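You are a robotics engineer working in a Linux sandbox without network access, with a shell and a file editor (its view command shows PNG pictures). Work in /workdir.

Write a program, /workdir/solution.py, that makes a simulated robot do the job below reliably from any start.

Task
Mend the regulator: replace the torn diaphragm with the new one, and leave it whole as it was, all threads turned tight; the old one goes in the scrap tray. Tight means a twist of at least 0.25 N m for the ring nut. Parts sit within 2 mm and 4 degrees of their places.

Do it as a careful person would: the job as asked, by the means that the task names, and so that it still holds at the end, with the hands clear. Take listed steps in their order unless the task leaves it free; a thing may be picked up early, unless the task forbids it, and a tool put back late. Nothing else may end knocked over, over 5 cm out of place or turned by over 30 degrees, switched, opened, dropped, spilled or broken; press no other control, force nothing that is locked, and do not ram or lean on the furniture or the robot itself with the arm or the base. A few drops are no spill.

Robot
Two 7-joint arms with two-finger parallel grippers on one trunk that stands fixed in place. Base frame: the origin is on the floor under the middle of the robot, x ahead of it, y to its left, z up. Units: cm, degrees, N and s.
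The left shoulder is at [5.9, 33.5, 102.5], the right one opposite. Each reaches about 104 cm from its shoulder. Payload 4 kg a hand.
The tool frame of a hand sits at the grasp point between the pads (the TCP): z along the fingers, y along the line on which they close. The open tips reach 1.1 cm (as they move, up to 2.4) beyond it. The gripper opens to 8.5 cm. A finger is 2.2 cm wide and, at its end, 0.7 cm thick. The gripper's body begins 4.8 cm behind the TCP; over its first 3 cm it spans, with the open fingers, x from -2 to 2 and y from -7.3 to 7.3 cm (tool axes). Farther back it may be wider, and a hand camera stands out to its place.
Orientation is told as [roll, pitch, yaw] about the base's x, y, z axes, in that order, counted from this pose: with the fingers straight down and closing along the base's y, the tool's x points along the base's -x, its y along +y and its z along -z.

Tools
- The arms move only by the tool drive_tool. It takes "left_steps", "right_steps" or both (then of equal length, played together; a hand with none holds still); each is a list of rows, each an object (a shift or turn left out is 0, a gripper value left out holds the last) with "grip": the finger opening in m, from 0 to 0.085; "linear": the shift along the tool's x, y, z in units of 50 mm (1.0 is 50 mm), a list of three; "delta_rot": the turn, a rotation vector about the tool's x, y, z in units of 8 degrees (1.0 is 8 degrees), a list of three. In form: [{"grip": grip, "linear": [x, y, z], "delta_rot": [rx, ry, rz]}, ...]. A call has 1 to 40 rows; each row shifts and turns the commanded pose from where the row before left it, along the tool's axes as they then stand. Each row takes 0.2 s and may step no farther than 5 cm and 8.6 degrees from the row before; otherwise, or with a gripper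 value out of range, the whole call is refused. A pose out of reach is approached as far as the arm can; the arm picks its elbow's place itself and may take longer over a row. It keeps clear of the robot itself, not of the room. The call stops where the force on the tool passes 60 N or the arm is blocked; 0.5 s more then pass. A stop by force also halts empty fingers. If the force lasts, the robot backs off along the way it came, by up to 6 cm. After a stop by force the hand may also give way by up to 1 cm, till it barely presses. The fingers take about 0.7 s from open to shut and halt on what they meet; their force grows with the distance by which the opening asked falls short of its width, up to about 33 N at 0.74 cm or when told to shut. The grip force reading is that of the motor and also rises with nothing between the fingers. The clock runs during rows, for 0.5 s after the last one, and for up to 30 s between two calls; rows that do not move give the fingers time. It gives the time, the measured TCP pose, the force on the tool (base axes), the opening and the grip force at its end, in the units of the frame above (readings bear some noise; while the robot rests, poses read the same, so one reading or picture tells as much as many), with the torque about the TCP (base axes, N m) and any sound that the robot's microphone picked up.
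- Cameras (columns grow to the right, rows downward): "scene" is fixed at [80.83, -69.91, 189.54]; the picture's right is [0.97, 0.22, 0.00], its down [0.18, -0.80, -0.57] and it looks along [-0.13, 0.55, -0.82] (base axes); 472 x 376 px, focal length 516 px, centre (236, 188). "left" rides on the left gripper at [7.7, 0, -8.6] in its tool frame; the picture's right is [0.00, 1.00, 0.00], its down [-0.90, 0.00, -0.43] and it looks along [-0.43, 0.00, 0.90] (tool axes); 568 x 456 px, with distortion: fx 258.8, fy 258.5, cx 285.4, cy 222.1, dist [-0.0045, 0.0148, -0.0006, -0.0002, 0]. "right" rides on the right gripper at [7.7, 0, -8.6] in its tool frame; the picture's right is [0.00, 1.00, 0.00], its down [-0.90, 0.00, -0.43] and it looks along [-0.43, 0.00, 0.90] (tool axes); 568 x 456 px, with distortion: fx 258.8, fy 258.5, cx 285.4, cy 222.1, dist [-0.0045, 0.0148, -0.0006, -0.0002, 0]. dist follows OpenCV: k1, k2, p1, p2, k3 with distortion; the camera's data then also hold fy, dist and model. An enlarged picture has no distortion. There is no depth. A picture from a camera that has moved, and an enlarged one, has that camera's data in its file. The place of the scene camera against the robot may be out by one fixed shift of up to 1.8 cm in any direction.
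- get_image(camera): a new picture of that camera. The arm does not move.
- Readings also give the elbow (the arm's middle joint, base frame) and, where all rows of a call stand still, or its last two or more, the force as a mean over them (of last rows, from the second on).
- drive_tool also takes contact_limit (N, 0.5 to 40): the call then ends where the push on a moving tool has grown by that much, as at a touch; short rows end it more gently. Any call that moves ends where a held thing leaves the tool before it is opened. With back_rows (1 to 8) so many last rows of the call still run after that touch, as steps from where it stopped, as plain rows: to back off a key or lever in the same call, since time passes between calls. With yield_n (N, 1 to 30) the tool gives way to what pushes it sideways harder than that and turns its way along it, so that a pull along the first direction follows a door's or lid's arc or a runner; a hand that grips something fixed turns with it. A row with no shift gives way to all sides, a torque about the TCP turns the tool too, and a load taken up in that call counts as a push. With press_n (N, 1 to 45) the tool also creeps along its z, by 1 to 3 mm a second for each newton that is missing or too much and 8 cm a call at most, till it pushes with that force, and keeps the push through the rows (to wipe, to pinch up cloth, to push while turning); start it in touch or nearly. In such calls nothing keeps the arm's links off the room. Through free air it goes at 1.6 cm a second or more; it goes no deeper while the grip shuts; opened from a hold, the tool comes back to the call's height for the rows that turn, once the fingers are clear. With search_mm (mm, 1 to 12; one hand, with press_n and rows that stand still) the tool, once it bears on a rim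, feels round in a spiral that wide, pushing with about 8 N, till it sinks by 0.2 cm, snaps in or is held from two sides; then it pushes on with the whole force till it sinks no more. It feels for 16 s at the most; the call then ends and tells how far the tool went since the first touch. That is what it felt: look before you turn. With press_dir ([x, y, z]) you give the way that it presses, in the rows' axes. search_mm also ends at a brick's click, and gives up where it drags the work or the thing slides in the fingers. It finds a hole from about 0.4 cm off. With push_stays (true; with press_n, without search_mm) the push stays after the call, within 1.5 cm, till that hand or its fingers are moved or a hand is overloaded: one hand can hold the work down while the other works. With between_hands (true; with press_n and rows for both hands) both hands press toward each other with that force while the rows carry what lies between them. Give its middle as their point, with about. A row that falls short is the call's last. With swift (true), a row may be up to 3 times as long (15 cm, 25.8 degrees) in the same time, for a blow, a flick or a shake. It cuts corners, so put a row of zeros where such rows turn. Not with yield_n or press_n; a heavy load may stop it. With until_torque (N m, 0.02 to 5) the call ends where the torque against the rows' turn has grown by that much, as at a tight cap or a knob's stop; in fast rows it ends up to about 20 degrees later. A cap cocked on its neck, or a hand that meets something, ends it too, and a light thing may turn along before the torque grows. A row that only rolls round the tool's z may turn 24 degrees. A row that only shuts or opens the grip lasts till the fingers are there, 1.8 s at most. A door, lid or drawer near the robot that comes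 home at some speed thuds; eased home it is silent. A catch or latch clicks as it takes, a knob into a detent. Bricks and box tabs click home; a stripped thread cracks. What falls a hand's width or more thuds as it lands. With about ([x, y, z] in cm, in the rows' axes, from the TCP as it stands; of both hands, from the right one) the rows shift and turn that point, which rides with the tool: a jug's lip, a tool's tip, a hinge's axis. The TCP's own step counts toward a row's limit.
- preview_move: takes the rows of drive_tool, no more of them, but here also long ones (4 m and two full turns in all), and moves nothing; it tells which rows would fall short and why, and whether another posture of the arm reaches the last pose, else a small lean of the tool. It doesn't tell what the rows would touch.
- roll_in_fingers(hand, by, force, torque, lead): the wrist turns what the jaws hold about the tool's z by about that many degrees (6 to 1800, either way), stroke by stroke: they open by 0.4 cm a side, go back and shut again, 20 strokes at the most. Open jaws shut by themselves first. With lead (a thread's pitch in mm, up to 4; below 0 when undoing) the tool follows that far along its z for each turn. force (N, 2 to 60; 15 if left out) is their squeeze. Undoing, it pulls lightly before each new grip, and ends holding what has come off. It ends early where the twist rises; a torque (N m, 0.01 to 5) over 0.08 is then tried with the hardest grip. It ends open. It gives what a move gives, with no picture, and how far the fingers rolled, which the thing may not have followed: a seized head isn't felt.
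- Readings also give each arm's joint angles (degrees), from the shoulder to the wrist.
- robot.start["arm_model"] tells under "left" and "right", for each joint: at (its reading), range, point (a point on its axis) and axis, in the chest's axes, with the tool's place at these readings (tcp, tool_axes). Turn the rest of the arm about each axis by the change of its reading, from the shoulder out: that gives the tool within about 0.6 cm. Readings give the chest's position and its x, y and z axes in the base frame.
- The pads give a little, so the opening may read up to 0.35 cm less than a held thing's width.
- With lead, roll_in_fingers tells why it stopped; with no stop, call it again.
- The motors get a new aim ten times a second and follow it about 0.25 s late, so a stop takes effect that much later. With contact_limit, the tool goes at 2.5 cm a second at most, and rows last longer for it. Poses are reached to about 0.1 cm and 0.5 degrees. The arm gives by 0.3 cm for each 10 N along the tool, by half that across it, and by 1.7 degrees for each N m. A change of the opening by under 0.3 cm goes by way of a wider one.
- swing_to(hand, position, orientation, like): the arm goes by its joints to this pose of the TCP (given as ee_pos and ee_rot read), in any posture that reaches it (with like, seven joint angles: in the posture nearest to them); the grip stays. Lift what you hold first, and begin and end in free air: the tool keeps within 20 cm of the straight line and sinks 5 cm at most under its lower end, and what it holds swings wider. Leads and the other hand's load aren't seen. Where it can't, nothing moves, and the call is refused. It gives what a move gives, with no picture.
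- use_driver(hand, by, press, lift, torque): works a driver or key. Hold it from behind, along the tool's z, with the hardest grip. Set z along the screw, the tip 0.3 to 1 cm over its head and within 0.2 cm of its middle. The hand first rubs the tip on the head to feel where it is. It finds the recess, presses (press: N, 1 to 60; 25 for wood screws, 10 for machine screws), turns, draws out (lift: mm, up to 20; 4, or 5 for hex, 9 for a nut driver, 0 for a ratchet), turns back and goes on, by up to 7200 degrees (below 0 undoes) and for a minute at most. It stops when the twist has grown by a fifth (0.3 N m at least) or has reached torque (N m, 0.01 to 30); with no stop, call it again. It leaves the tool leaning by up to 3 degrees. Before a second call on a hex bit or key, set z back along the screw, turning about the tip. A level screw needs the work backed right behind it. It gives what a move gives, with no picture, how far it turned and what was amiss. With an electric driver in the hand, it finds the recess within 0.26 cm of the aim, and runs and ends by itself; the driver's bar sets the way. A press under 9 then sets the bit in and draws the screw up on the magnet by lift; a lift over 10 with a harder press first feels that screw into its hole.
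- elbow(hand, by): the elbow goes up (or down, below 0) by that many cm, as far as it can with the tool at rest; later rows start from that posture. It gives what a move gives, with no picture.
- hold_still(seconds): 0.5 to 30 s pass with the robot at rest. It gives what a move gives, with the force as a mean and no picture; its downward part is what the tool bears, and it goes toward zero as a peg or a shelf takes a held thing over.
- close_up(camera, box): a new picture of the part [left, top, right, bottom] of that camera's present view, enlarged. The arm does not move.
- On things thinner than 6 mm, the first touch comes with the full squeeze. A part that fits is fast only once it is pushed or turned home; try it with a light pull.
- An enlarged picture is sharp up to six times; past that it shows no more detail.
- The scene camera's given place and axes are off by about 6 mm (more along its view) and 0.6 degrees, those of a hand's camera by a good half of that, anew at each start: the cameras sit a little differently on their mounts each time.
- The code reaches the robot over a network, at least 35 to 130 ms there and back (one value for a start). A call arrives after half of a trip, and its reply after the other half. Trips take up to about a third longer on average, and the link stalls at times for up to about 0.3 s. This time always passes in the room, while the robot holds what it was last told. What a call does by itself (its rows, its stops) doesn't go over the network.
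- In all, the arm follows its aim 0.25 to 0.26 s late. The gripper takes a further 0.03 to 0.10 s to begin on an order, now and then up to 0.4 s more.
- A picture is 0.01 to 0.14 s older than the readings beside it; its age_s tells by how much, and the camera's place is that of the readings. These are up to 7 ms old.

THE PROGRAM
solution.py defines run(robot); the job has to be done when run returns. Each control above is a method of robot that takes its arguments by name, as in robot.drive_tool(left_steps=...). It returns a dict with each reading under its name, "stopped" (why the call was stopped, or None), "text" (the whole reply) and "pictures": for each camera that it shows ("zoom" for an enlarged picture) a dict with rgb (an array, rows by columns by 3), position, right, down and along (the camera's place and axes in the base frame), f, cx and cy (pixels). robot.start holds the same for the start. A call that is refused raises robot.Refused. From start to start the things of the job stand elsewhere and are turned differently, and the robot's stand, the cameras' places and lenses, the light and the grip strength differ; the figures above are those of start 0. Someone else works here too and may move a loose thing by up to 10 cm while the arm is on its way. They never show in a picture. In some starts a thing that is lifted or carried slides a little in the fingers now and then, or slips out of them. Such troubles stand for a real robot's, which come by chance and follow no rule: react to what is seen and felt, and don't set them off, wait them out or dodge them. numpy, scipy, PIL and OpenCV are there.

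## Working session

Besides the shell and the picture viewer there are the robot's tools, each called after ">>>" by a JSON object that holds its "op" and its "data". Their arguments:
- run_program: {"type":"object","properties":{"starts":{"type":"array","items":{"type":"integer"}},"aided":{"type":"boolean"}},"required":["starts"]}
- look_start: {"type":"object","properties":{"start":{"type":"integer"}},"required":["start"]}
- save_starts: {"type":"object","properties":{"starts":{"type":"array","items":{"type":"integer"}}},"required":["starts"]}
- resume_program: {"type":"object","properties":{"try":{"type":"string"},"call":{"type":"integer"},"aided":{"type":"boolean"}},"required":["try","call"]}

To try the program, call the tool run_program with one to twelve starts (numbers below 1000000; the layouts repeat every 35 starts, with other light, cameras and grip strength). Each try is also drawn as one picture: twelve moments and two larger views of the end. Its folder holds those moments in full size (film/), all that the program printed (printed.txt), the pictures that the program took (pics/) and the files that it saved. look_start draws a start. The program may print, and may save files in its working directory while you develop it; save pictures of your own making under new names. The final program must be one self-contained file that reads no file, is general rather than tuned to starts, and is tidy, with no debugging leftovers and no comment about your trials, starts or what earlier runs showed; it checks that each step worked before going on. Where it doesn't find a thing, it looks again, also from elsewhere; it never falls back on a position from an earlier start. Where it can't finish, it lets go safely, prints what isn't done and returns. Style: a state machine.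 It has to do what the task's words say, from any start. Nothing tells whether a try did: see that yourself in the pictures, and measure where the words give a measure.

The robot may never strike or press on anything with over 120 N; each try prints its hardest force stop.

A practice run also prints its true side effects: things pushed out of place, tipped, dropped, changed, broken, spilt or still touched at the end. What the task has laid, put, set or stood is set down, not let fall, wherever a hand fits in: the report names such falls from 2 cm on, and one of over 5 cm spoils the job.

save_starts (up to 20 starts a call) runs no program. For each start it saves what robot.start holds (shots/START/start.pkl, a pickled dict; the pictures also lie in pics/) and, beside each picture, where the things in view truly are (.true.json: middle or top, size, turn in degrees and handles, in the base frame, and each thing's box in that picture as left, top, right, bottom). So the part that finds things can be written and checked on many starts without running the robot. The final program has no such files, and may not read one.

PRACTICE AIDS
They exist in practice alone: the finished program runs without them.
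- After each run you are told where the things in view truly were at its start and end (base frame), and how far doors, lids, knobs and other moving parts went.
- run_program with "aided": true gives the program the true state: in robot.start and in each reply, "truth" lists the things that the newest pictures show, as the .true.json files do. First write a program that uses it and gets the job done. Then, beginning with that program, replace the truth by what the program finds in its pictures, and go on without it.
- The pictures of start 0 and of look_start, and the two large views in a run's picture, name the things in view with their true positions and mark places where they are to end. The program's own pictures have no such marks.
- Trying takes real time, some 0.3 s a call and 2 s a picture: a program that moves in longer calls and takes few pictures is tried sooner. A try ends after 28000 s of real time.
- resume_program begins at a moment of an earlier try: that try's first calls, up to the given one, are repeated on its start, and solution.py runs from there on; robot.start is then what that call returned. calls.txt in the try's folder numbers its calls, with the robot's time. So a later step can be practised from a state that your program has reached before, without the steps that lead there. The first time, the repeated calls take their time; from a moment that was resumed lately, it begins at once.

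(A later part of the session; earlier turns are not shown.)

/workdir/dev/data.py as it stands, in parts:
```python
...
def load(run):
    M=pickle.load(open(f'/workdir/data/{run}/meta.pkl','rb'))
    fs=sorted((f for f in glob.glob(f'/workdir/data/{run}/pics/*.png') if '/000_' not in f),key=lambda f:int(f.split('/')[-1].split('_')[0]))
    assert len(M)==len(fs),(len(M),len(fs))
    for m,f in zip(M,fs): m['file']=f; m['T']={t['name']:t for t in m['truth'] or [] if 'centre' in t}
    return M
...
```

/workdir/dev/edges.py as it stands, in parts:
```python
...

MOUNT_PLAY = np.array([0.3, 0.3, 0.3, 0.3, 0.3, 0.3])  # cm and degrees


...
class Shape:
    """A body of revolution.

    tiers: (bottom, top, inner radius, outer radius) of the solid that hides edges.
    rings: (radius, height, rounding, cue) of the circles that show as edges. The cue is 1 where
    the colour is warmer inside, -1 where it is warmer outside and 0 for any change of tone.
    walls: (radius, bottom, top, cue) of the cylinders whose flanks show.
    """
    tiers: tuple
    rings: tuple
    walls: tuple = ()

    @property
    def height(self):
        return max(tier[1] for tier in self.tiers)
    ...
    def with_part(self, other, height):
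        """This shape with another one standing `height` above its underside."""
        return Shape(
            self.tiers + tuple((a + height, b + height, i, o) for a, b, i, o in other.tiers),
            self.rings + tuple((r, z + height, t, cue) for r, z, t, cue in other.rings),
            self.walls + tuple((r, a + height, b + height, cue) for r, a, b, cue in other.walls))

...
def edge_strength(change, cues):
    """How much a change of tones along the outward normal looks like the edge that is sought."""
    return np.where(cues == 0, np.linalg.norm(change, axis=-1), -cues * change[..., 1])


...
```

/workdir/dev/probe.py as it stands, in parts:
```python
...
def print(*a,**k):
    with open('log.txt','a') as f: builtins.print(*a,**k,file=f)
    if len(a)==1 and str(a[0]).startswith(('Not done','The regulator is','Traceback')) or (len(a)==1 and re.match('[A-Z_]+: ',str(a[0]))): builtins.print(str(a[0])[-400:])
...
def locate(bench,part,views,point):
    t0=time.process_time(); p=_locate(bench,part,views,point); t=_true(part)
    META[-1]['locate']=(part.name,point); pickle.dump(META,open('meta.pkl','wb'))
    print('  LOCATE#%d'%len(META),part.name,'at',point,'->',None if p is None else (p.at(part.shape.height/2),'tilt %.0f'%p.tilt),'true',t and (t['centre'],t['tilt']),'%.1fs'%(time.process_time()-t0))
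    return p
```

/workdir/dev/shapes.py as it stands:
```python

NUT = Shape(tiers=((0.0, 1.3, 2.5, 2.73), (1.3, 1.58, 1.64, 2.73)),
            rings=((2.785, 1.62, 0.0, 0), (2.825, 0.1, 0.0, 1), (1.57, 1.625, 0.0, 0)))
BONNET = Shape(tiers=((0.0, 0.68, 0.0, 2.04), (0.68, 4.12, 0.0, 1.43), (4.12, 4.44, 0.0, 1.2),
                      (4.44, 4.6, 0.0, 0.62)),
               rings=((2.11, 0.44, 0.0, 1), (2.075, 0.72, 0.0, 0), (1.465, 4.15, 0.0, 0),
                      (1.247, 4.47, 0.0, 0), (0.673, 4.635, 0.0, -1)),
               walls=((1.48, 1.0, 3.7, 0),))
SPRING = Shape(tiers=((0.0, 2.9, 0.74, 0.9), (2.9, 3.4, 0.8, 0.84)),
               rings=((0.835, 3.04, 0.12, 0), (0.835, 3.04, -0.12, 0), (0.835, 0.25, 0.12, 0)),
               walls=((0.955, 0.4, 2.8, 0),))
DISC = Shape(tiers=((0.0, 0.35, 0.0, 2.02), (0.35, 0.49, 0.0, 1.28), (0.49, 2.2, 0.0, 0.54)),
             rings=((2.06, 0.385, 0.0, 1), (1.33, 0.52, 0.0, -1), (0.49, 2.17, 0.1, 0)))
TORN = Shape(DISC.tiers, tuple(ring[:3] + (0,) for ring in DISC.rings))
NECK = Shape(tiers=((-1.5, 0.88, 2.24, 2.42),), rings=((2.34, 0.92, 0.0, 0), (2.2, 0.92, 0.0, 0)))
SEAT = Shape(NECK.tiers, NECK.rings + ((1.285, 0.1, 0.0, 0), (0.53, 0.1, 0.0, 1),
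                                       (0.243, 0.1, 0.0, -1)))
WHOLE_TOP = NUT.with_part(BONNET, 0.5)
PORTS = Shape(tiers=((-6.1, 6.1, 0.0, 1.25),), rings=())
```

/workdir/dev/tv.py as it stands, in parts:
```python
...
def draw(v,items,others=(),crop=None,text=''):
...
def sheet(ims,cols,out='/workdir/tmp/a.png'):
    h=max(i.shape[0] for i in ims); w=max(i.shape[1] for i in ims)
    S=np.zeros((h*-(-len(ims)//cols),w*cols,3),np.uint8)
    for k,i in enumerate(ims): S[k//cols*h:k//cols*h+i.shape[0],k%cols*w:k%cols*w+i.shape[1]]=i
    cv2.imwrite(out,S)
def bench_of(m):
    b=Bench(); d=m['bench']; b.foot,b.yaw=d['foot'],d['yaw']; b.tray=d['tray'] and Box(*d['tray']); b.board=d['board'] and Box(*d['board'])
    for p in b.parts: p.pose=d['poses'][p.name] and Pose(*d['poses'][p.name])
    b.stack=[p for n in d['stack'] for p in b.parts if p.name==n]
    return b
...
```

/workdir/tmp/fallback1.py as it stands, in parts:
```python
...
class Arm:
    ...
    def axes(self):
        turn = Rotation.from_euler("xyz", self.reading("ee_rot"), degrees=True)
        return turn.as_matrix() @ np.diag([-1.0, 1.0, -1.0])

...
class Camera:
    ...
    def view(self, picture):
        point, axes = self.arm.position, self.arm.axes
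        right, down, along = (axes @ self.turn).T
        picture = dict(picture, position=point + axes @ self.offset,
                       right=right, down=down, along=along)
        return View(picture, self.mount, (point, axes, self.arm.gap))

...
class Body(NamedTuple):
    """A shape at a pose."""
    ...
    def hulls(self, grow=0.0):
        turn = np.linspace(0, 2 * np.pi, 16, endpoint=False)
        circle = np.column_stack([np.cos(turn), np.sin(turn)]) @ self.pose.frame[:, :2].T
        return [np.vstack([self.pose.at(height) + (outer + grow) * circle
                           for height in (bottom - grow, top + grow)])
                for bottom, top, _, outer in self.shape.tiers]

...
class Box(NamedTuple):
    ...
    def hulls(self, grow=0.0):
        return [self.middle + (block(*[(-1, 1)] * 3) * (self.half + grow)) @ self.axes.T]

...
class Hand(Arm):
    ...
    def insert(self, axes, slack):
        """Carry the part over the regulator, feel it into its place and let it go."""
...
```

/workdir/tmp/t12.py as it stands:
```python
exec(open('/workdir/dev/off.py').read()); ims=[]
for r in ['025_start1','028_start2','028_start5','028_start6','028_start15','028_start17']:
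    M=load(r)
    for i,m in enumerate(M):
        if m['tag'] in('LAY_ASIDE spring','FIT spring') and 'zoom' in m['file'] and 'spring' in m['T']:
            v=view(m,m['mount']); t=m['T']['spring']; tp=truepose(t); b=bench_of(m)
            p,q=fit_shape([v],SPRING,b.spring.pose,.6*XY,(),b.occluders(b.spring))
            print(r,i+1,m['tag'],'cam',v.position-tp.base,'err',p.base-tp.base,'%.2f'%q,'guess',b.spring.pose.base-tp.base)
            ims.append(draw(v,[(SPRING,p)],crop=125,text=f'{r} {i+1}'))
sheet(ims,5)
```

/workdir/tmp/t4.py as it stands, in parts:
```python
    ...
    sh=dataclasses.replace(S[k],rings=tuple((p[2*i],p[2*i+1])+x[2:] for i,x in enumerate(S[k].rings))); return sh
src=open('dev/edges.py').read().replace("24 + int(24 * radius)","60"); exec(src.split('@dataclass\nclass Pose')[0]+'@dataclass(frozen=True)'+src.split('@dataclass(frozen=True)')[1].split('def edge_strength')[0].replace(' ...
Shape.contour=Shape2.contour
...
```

View /workdir/tmp/a.png

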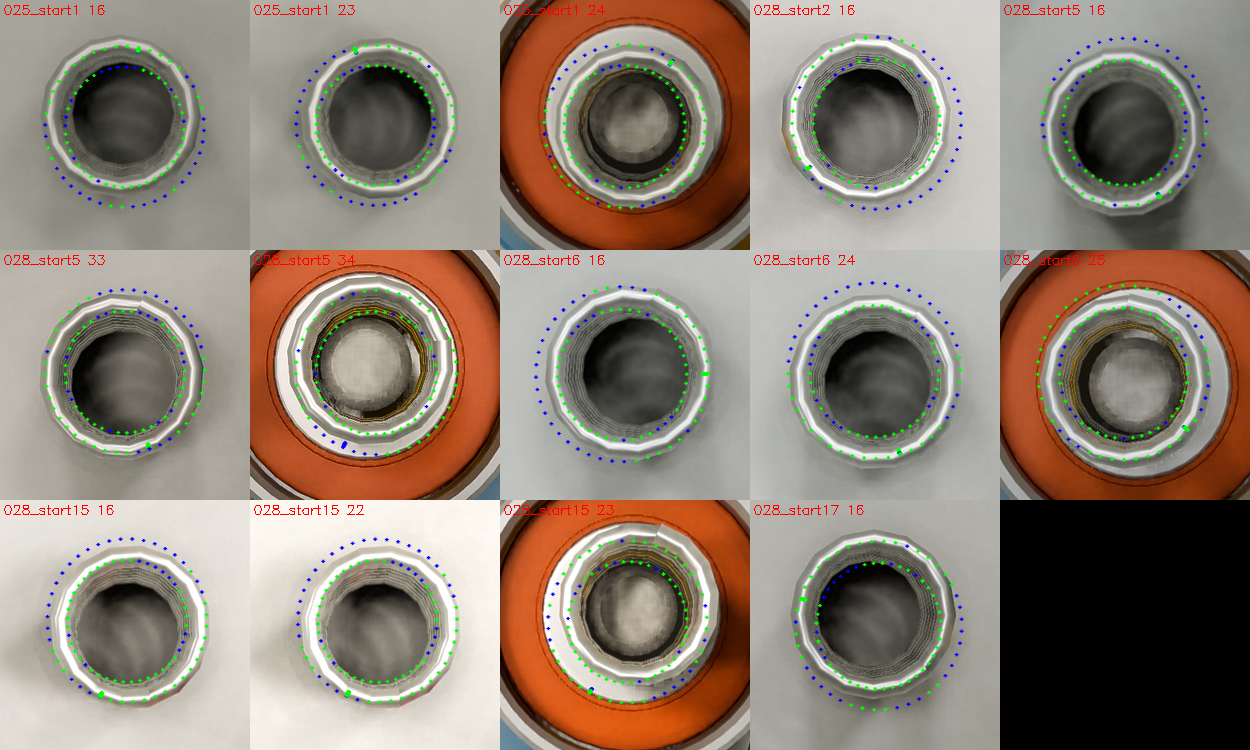

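```bash
cd /workdir && export OMP_NUM_THREADS=1 && python3 - <<'E'
s=open('dev/edges.py').read()
s=s.replace('''    rings: (radius, height, rounding, cue) of the circles that show as edges. The cue is 1 where
    the colour is warmer inside, -1 where it is warmer outside and 0 for any change of tone.
''','''    rings: (radius, height, rounding, cue) of the circles that show as edges. The cue tells how
    the inner side differs from the outer one.
''')
s=s.replace('''MOUNT_PLAY = np.array([0.3, 0.3, 0.3, 0.3, 0.3, 0.3])  # cm and degrees
''','''MOUNT_PLAY = 0.3  # cm and degrees by which a camera may sit off its given place
ANY, WARMER, COOLER, LIGHTER, DARKER = (0, 0), (0, 1), (0, -1), (1, 0), (-1, 0)
''')
s=s.replace("return np.where(cues == 0, np.linalg.norm(change, axis=-1), -cues * change[..., 1])","return np.where(cues.any(-1), -np.sum(cues * change, -1), np.linalg.norm(change, axis=-1))")
open('dev/edges.py','w').write(s)
open('dev/shapes.py','w').write('''

NUT = Shape(tiers=((0.0, 1.3, 2.5, 2.73), (1.3, 1.58, 1.64, 2.73)),
            rings=((2.785, 1.62, 0.0, ANY), (2.825, 0.1, 0.0, WARMER), (1.57, 1.625, 0.0, ANY)))
BONNET = Shape(tiers=((0.0, 0.68, 0.0, 2.04), (0.68, 4.12, 0.0, 1.43), (4.12, 4.44, 0.0, 1.2),
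                      (4.44, 4.6, 0.0, 0.62)),
               rings=((2.11, 0.44, 0.0, WARMER), (2.075, 0.72, 0.0, ANY), (1.465, 4.15, 0.0, ANY),
                      (1.247, 4.47, 0.0, ANY), (0.673, 4.635, 0.0, COOLER)),
               walls=((1.48, 1.0, 3.7, ANY),))
SPRING = Shape(tiers=((0.0, 2.9, 0.74, 0.9), (2.9, 3.4, 0.8, 0.84)),
               rings=((0.835, 3.15, 0.06, LIGHTER), (0.835, 3.15, -0.06, DARKER),
                      (0.835, 0.25, -0.12, DARKER)),
               walls=((0.955, 0.4, 2.8, ANY),))
DISC = Shape(tiers=((0.0, 0.35, 0.0, 2.02), (0.35, 0.49, 0.0, 1.28), (0.49, 2.2, 0.0, 0.54)),
             rings=((2.06, 0.385, 0.0, WARMER), (1.33, 0.52, 0.0, COOLER), (0.49, 2.17, 0.1, ANY)))
TORN = Shape(DISC.tiers, tuple(ring[:3] + (ANY,) for ring in DISC.rings))
NECK = Shape(tiers=((-1.5, 0.88, 2.24, 2.42),), rings=())
PORTS = Shape(tiers=((-6.1, 6.1, 0.0, 1.25),), rings=())
WHOLE_TOP = NUT.with_part(BONNET, 0.5)
''')
E
grep -n "SEAT\b" dev/{find,bench,stray,hand,job}.py; python3 tmp/t12.py | cut -c1-140
```

```text
025_start1 16 LAY_ASIDE spring cam [ 0.15  0.04 16.91] err [-0.05  0.03  0.  ] 0.73 guess [0.03 0.05 0.  ]
025_start1 23 FIT spring cam [-0.09 -0.05 19.99] err [ 0.03 -0.06  0.  ] 0.79 guess [-0.12 -0.07  0.  ]
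025_start1 24 FIT spring cam [ 0.12 -0.16 16.04] err [ 0.   -0.03  0.  ] 0.73 guess [ 0.12 -0.1   0.  ]
028_start2 16 LAY_ASIDE spring cam [-0.19 -0.08 15.42] err [-0.06 -0.    0.02] 0.80 guess [-0.06  0.01  0.02]
028_start5 16 LAY_ASIDE spring cam [-0.29  0.02 15.8 ] err [-0.05 -0.06 -0.01] 0.79 guess [-0.05  0.01 -0.01]
028_start5 33 FIT spring cam [-0.53 -0.05 17.07] err [-0.1  -0.07 -0.01] 0.68 guess [-0.01  0.06 -0.01]
028_start5 34 FIT spring cam [-0.28 -0.21 16.16] err [ 0.04 -0.06 -0.01] 0.67 guess [-0.05  0.06 -0.01]
028_start6 16 LAY_ASIDE spring cam [-0.21 -0.18 15.13] err [-0.07  0.01 -0.02] 0.77 guess [-0.01 -0.09 -0.02]
028_start6 24 FIT spring cam [-0.3  -0.02 15.16] err [-0.05  0.01 -0.02] 0.80 guess [-0.01  0.12 -0.02]
028_start6 25 FIT spring cam [-0.33 -0.04 15.12] err [-0.07  0.01 -0.02] 0.65 guess [-0.13 -0.06 -0.02]
028_start15 16 LAY_ASIDE spring cam [-0.39 -0.48 16.15] err [-0.06 -0.11  0.04] 0.79 guess [0.01 0.03 0.04]
028_start15 22 FIT spring cam [-0.47 -0.49 16.17] err [-0.09 -0.11  0.04] 0.82 guess [-0.03 -0.    0.04]
028_start15 23 FIT spring cam [ 0.19  0.8  16.29] err [0.03 0.15 0.04] 0.74 guess [0.02 0.08 0.04]
028_start17 16 LAY_ASIDE spring cam [-0.1   0.24 15.7 ] err [-0.01 -0.08  0.06] 0.74 guess [-0.03  0.04  0.06]
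```

View /workdir/tmp/a.png

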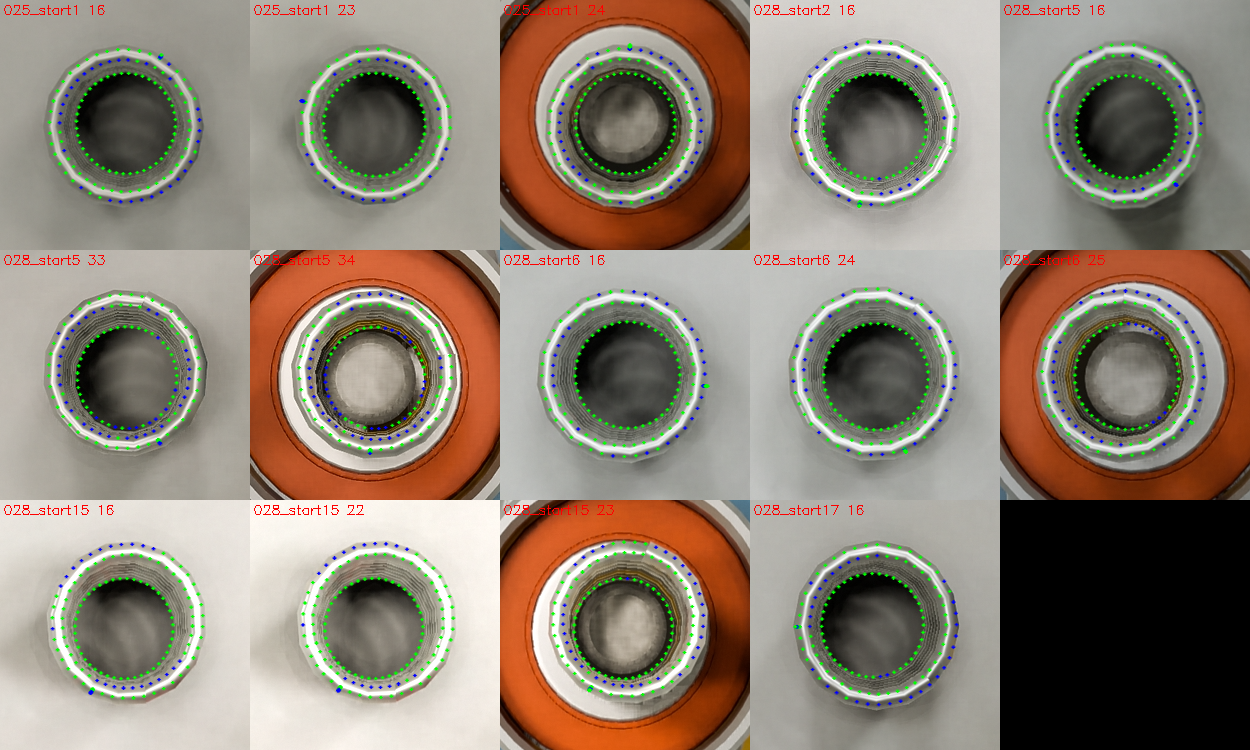

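```bash
cd /workdir && export OMP_NUM_THREADS=1 && cat > tmp/t13.py <<'E'
exec(open('/workdir/dev/off.py').read()); ims=[]; import os
NM={'new diaphragm':'diaphragm'}
def cases(runs=None):
    for r in runs or sorted(os.listdir('/workdir/data')):
        if int(r[:3])<25: continue
        M=load(r)
        for i,m in enumerate(M):
            if 'locate' in m:
                name,point=m['locate']; b=bench_of(m); part=[p for p in b.parts if p.name==name][0]
                T={}
                for k in M[i-2:i+1]: T.update(k['T'])
                yield r,i+1,b,part,point,[view(k,m['mount']) for k in M[i-2:i+1]],T.get(NM.get(name,name))
if __name__=='__main__':
  show=os.environ.get('SHOW','').split()
  for r,i,b,part,point,V,t in cases(sys.argv[1:]):
    if os.environ.get('PART') and os.environ['PART'] not in part.name: continue
    t0=time.time(); p=locate(b,part,V,point)
    c=p and np.mean([np.vstack(Body(part.shape,p).hulls()).min(0),np.vstack(Body(part.shape,p).hulls()).max(0)],0)
    print(r,i,part.name,None if p is None else '%s tilt %.0f'%(c,p.tilt),'| true',t and (t['centre'],t['tilt']),'%.1fs'%(time.time()-t0))
    if f'{r[:3]}_{r.split("start")[1]}:{i}' in show or show==['all']: ims+=[cv2.resize(draw(v,[(part.shape,p)] if p else [],text=f'{r} {i}'),None,fx=.72,fy=.72,interpolation=cv2.INTER_AREA) for v in V]
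  if ims: sheet(ims,3)
E
python3 tmp/t13.py
```

```text
025_start1 33 ring nut [52.43 30.91 74.74] tilt 1 | true ([52.4, 30.9, 74.8], 0) 1.8s
026_start0 16 ring nut None | true ([48.5, -14.3, 74.8], 0) 1.1s
026_start0 21 ring nut [ 48.49 -14.37  75.17] tilt 4 | true ([48.5, -14.3, 74.8], 0) 1.6s
026_start0 24 bonnet None | true ([37.7, -70.0, 1.8], 100) 1.7s
026_start4 16 ring nut None | true ([-16.9, -64.8, 2.9], 90) 0.8s
026_start6 18 ring nut [68.52  9.41 75.23] tilt 164 | true ([68.5, 9.3, 75.2], 171) 1.7s
026_start6 24 ring nut [70.66 11.18 76.72] tilt 90 | true ([70.7, 11.3, 76.9], 90) 1.6s
028_start17 37 new diaphragm [ 70.41 -21.01  73.61] tilt 168 | true ([70.4, -21.1, 75.1], 0) 1.9s
028_start2 24 new diaphragm [ 67.4  -20.6   73.58] tilt 177 | true ([67.4, -20.6, 75.1], 0) 1.4s
```

```bash
cd /workdir && export OMP_NUM_THREADS=1 && SHOW="026_0:21 026_6:18 026_6:24" python3 tmp/t13.py 026_start0 026_start6 >/dev/null
```

```text
(no output)
```

View /workdir/tmp/a.png

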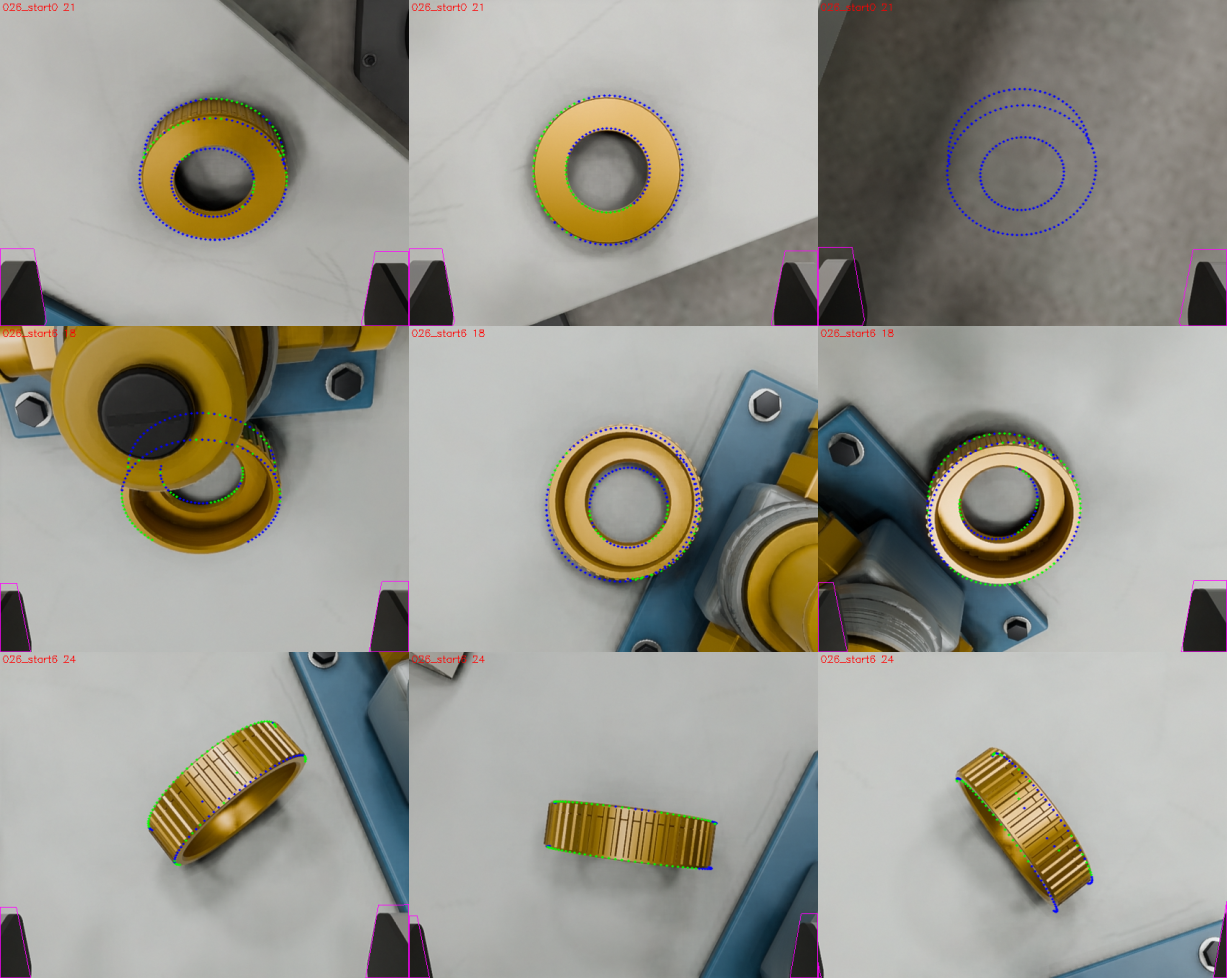

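```bash
cd /workdir && export OMP_NUM_THREADS=1 && cat > tmp/t14.py <<'E'
exec(open('/workdir/dev/off.py').read())
M=load('026_start0')
for i in range(16,23):
    m=M[i]; v=view(m,m['mount']); s=m['cam']
    print(i+1,m['file'][-14:],m['tag'],s,m['now']['t'],m['pic']['position'],np.array(m['pic']['along']),v.position,v.axes[:,2],m['pic']['f'],m['pic']['cx'],m['pic']['cy'],m['now'].get(s+'_ee_pos'),m['now'].get(s+'_ee_rot'),m['now'].get(s+'_joint angles'),m['pic'].get('age_s'))
E
python3 tmp/t14.py; grep -n -E "LOCATE|!" data/026_start0/printed.txt | cut -c1-200
```

```text
17 /092_right.png SEARCH ring nut right 153.0 [ 55.07 -14.42 101.09] [-0.01 -0.01 -1.  ] [ 55.07 -14.36 101.33] [-0. -0. -1.] 258.8 285.4 222.1 [52.67, -16.58, 90.07] [0.0, 25.1, -138.2] [45.2, 27.8, 46.3, 115.7, -62.0, 39.3, 84.2] 0.033
18 /095_right.png SEARCH ring nut right 155.3 [ 46.85  -0.   101.13] [-0.01 -0.   -1.  ] [ 46.85   0.06 101.41] [-0.01 -0.   -1.  ] 258.8 285.4 222.1 [43.73, -0.99, 90.15] [-0.1, 25.0, -162.1] [93.1, 36.3, 67.3, 115.9, -51.8, 32.1, 21.2] 0.053
19 s/097_zoom.png SEARCH ring nut right 159.1 [ 47.72 -23.61  91.38] [ 0.06  0.51 -0.86] [ 47.8  -23.63  91.61] [ 0.06  0.51 -0.86] 665.1 283.5 252.3 [48.75, -15.18, 83.54] [0.1, -5.2, 83.1] [61.5, 55.0, 74.4, 104.5, -62.6, 71.5, -63.2] 0.033
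20 s/101_zoom.png SEARCH ring nut right 163.9 [ 49.85 -14.07  93.68] [-0.09 -0.04 -0.99] [ 49.85 -13.97  93.93] [-0.09 -0.04 -1.  ] 668.8 283.5 251.1 [45.92, -15.7, 83.02] [-0.1, 19.8, -156.7] [61.2, 34.8, 53.2, 127.9, -77.3, 29.7, 74.6] 0.046
21 /1000_zoom.png SEARCH ring nut right 167.9 [41.37 -9.1  91.33] [ 0.41 -0.3  -0.86] [41.32 -9.07 91.56] [ 0.41 -0.3  -0.86] 664.8 283.5 249.8 [48.18, -14.06, 83.46] [0.0, -5.0, -36.4] [52.7, 38.3, 38.9, 104.1, -27.1, 44.7, 142.2] 0.039
22 /1002_zoom.png SEARCH bonnet right 191.4 [ 57.38 -11.4  100.4 ] [-0.01  0.51 -0.86] [ 57.46 -11.46 100.63] [-0.01  0.51 -0.86] 669.2 283.5 245.9 [57.29, -2.98, 92.53] [0.0, -5.0, 90.8] [58.8, 61.1, 80.9, 68.1, -65.0, 93.8, -81.7] 0.032
23 /1007_left.png SEARCH bonnet right 195.4 [ 58.27  -1.49 102.7 ] [-0.08 -0.05 -1.  ] [ 58.21  -1.41 102.94] [-0.07 -0.05 -1.  ] 665.4 283.5 247.1 [54.64, -3.66, 92.0] [0.1, 20.2, -148.7] [72.0, 45.3, 71.0, 97.8, -61.0, 56.7, 48.4] 0.049
5:  LOCATE#16 ring nut at [57.27 -2.1  84.57] -> None true ([48.5, -14.3, 74.8], 0) 3.5s
6:  LOCATE#21 ring nut at [ 48.78 -14.47  74.57] -> (array([ 48.48, -14.27,  74.79]), 'tilt 1') true ([48.5, -14.3, 74.8], 0) 2.2s
8:   ! 183.8 ['heard: thud']
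12:  LOCATE#24 bonnet at [57.27 -2.1  83.57] -> None true ([37.7, -70.0, 1.8], 100) 1.9s
13:  LOCATE#43 bonnet at [32.1  -3.59 74.57] -> None true ([37.7, -70.0, 1.8], 100) 1.2s
14:  LOCATE#52 bonnet at [ 76.78 -64.59  74.57] -> None true ([37.7, -70.0, 1.8], 100) 0.2s
18:  LOCATE#57 bonnet at [57.27 -2.1  83.57] -> None true ([37.7, -70.0, 1.8], 100) 2.1s
19:  LOCATE#66 bonnet at [31.54 -2.93 74.57] -> None true ([37.7, -70.0, 1.8], 100) 1.1s
20:  LOCATE#75 bonnet at [ 76.75 -64.54  74.57] -> None true ([37.7, -70.0, 1.8], 100) 0.2s
24:  LOCATE#80 bonnet at [57.27 -2.1  83.57] -> None true ([37.7, -70.0, 1.8], 100) 2.9s
25:  LOCATE#89 bonnet at [31.08 -2.57 74.57] -> None true ([37.7, -70.0, 1.8], 100) 1.1s
26:  LOCATE#98 bonnet at [ 76.62 -64.69  74.57] -> None true ([37.7, -70.0, 1.8], 100) 0.2s
30:  LOCATE#103 bonnet at [57.27 -2.1  83.57] -> None true ([37.7, -70.0, 1.8], 100) 1.5s
31:  LOCATE#112 bonnet at [31.47 -2.99 74.57] -> None true ([37.7, -70.0, 1.8], 100) 0.9s
32:  LOCATE#121 bonnet at [ 76.6  -64.71  74.57] -> None true ([37.7, -70.0, 1.8], 100) 0.2s
36:  LOCATE#126 bonnet at [57.27 -2.1  83.57] -> None true ([37.7, -70.0, 1.8], 100) 1.4s
37:  LOCATE#135 bonnet at [32.16 -3.51 74.57] -> None true ([37.7, -70.0, 1.8], 100) 1.4s
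38:  LOCATE#144 bonnet at [ 76.86 -64.62  74.57] -> None true ([37.7, -70.0, 1.8], 100) 0.2s
42:  LOCATE#149 bonnet at [57.27 -2.1  83.57] -> None true ([37.7, -70.0, 1.8], 100) 1.4s
43:  LOCATE#158 bonnet at [30.9  -2.13 74.57] -> None true ([37.7, -70.0, 1.8], 100) 1.1s
44:  LOCATE#167 bonnet at [ 76.91 -64.62  74.57] -> None true ([37.7, -70.0, 1.8], 100) 0.2s
48:  LOCATE#172 bonnet at [57.27 -2.1  83.57] -> None true ([37.7, -70.0, 1.8], 100) 1.1s
49:  LOCATE#187 bonnet at [ 76.9  -64.68  74.57] -> None true ([37.7, -70.0, 1.8], 100) 0.2s
53:  LOCATE#192 bonnet at [57.27 -2.1  83.57] -> None true ([37.7, -70.0, 1.8], 100) 1.3s
54:  LOCATE#207 bonnet at [ 76.96 -64.67  74.57] -> None true ([37.7, -70.0, 1.8], 100) 0.2s
58:  LOCATE#212 bonnet at [57.27 -2.1  83.57] -> None true ([37.7, -70.0, 1.8], 100) 1.0s
59:  LOCATE#221 bonnet at [30.28 -1.61 74.57] -> None true ([37.7, -70.0, 1.8], 100) 1.0s
60:  LOCATE#230 bonnet at [ 76.82 -64.68  74.57] -> None true ([37.7, -70.0, 1.8], 100) 0.2s
64:  LOCATE#235 bonnet at [57.27 -2.1  83.57] -> None true ([37.7, -70.0, 1.8], 100) 1.8s
65:  LOCATE#244 bonnet at [30.81 -2.17 74.57] -> None true ([37.7, -70.0, 1.8], 100) 1.3s
66:  LOCATE#253 bonnet at [ 76.86 -64.79  74.57] -> None true ([37.7, -70.0, 1.8], 100) 0.2s
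70:  LOCATE#258 bonnet at [57.27 -2.1  83.57] -> None true ([37.7, -70.0, 1.8], 100) 1.1s
71:  LOCATE#267 bonnet at [30.94 -2.13 74.57] -> None true ([37.7, -70.0, 1.8], 100) 0.9s
72:  LOCATE#276 bonnet at [ 76.69 -64.44  74.57] -> None true ([37.7, -70.0, 1.8], 100) 0.2s
76:  LOCATE#281 bonnet at [57.27 -2.1  83.57] -> None true ([37.7, -70.0, 1.8], 100) 1.3s
77:  LOCATE#290 bonnet at [30.79 -2.25 74.57] -> None true ([37.7, -70.0, 1.8], 100) 1.0s
78:  LOCATE#299 bonnet at [ 76.75 -64.6   74.57] -> None true ([37.7, -70.0, 1.8], 100) 0.2s
82:  LOCATE#304 bonnet at [57.27 -2.1  83.57] -> None true ([37.7, -70.0, 1.8], 100) 1.6s
83:  LOCATE#313 bonnet at [31.22 -2.52 74.57] -> None true ([37.7, -70.0, 1.8], 100) 0.9s
84:  LOCATE#322 bonnet at [ 76.95 -64.8   74.57] -> None true ([37.7, -70.0, 1.8], 100) 0.2s
88:  LOCATE#327 bonnet at [57.27 -2.1  83.57] -> None true ([37.7, -70.0, 1.8], 100) 1.4s
89:  LOCATE#336 bonnet at [30.81 -2.29 74.57] -> None true ([37.7, -70.0, 1.8], 100) 0.8s
90:  LOCATE#345 bonnet at [ 76.77 -64.64  74.57] -> None true ([37.7, -70.0, 1.8], 100) 0.2s
94:  LOCATE#350 bonnet at [57.27 -2.1  83.57] -> None true ([37.7, -70.0, 1.8], 100) 1.7s
95:  LOCATE#365 bonnet at [ 76.67 -64.64  74.57] -> None true ([37.7, -70.0, 1.8], 100) 0.2s
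99:  LOCATE#370 bonnet at [57.27 -2.1  83.57] -> None true ([37.7, -70.0, 1.8], 100) 1.5s
100:  LOCATE#379 bonnet at [31.65 -2.96 74.57] -> None true ([37.7, -70.0, 1.8], 100) 1.3s
101:  LOCATE#388 bonnet at [ 76.78 -64.6   74.57] -> None true ([37.7, -70.0, 1.8], 100) 0.2s
105:  LOCATE#393 bonnet at [57.27 -2.1  83.57] -> None true ([37.7, -70.0, 1.8], 100) 1.2s
106:  LOCATE#402 bonnet at [30.85 -2.21 74.57] -> None true ([37.7, -70.0, 1.8], 100) 1.1s
107:  LOCATE#411 bonnet at [ 76.73 -64.61  74.57] -> None true ([37.7, -70.0, 1.8], 100) 0.2s
111:  LOCATE#416 bonnet at [57.27 -2.1  83.57] -> None true ([37.7, -70.0, 1.8], 100) 2.2s
112:  LOCATE#431 bonnet at [ 76.7  -64.61  74.57] -> None true ([37.7, -70.0, 1.8], 100) 0.3s
116:  LOCATE#436 bonnet at [57.27 -2.1  83.57] -> None true ([37.7, -70.0, 1.8], 100) 2.1s
117:  LOCATE#445 bonnet at [30.76 -2.14 74.57] -> None true ([37.7, -70.0, 1.8], 100) 1.3s
118:  LOCATE#454 bonnet at [ 76.73 -64.57  74.57] -> None true ([37.7, -70.0, 1.8], 100) 0.2s
122:  LOCATE#459 bonnet at [57.27 -2.1  83.57] -> None true ([37.7, -70.0, 1.8], 100) 1.8s
123:  LOCATE#468 bonnet at [30.97 -2.25 74.57] -> None true ([37.7, -70.0, 1.8], 100) 1.1s
124:  LOCATE#477 bonnet at [ 76.75 -64.69  74.57] -> None true ([37.7, -70.0, 1.8], 100) 0.2s
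```

```bash
cd /workdir && ls data/026_start0/pics | wc -l; ls data/026_start0/pics | grep png | sort -n | sed -n '18,30p' | tr '\n' ' '; python3 -c "
import sys; sys.path.insert(0,'dev')
from data import *
M=load('026_start0'); print(len(M),[m['file'][-14:] for m in M[17:25]])"; cat dev/data.py; ls dev/__pycache__ 2>/dev/null
```

```text
66
087_zoom.png 090_zoom.png 092_right.png 095_right.png 097_zoom.png 101_zoom.png 1000_zoom.png 1002_zoom.png 1007_left.png 1011_left.png 1015_zoom.png 1017_zoom.png 1020_zoom.png 30 ['/095_right.png', 's/097_zoom.png', 's/101_zoom.png', '/1000_zoom.png', '/1002_zoom.png', '/1007_left.png', '/1011_left.png', '/1015_zoom.png']
import pickle,glob,cv2,numpy as np
def load(run):
    M=pickle.load(open(f'/workdir/data/{run}/meta.pkl','rb'))
    fs=sorted((f for f in glob.glob(f'/workdir/data/{run}/pics/*.png') if '/000_' not in f),key=lambda f:int(f.split('/')[-1].split('_')[0]))
    assert len(M)==len(fs),(len(M),len(fs))
    for m,f in zip(M,fs): m['file']=f; m['T']={t['name']:t for t in m['truth'] or [] if 'centre' in t}
    return M
def rgb(m): return cv2.imread(m['file'])[:,:,::-1].copy()
```

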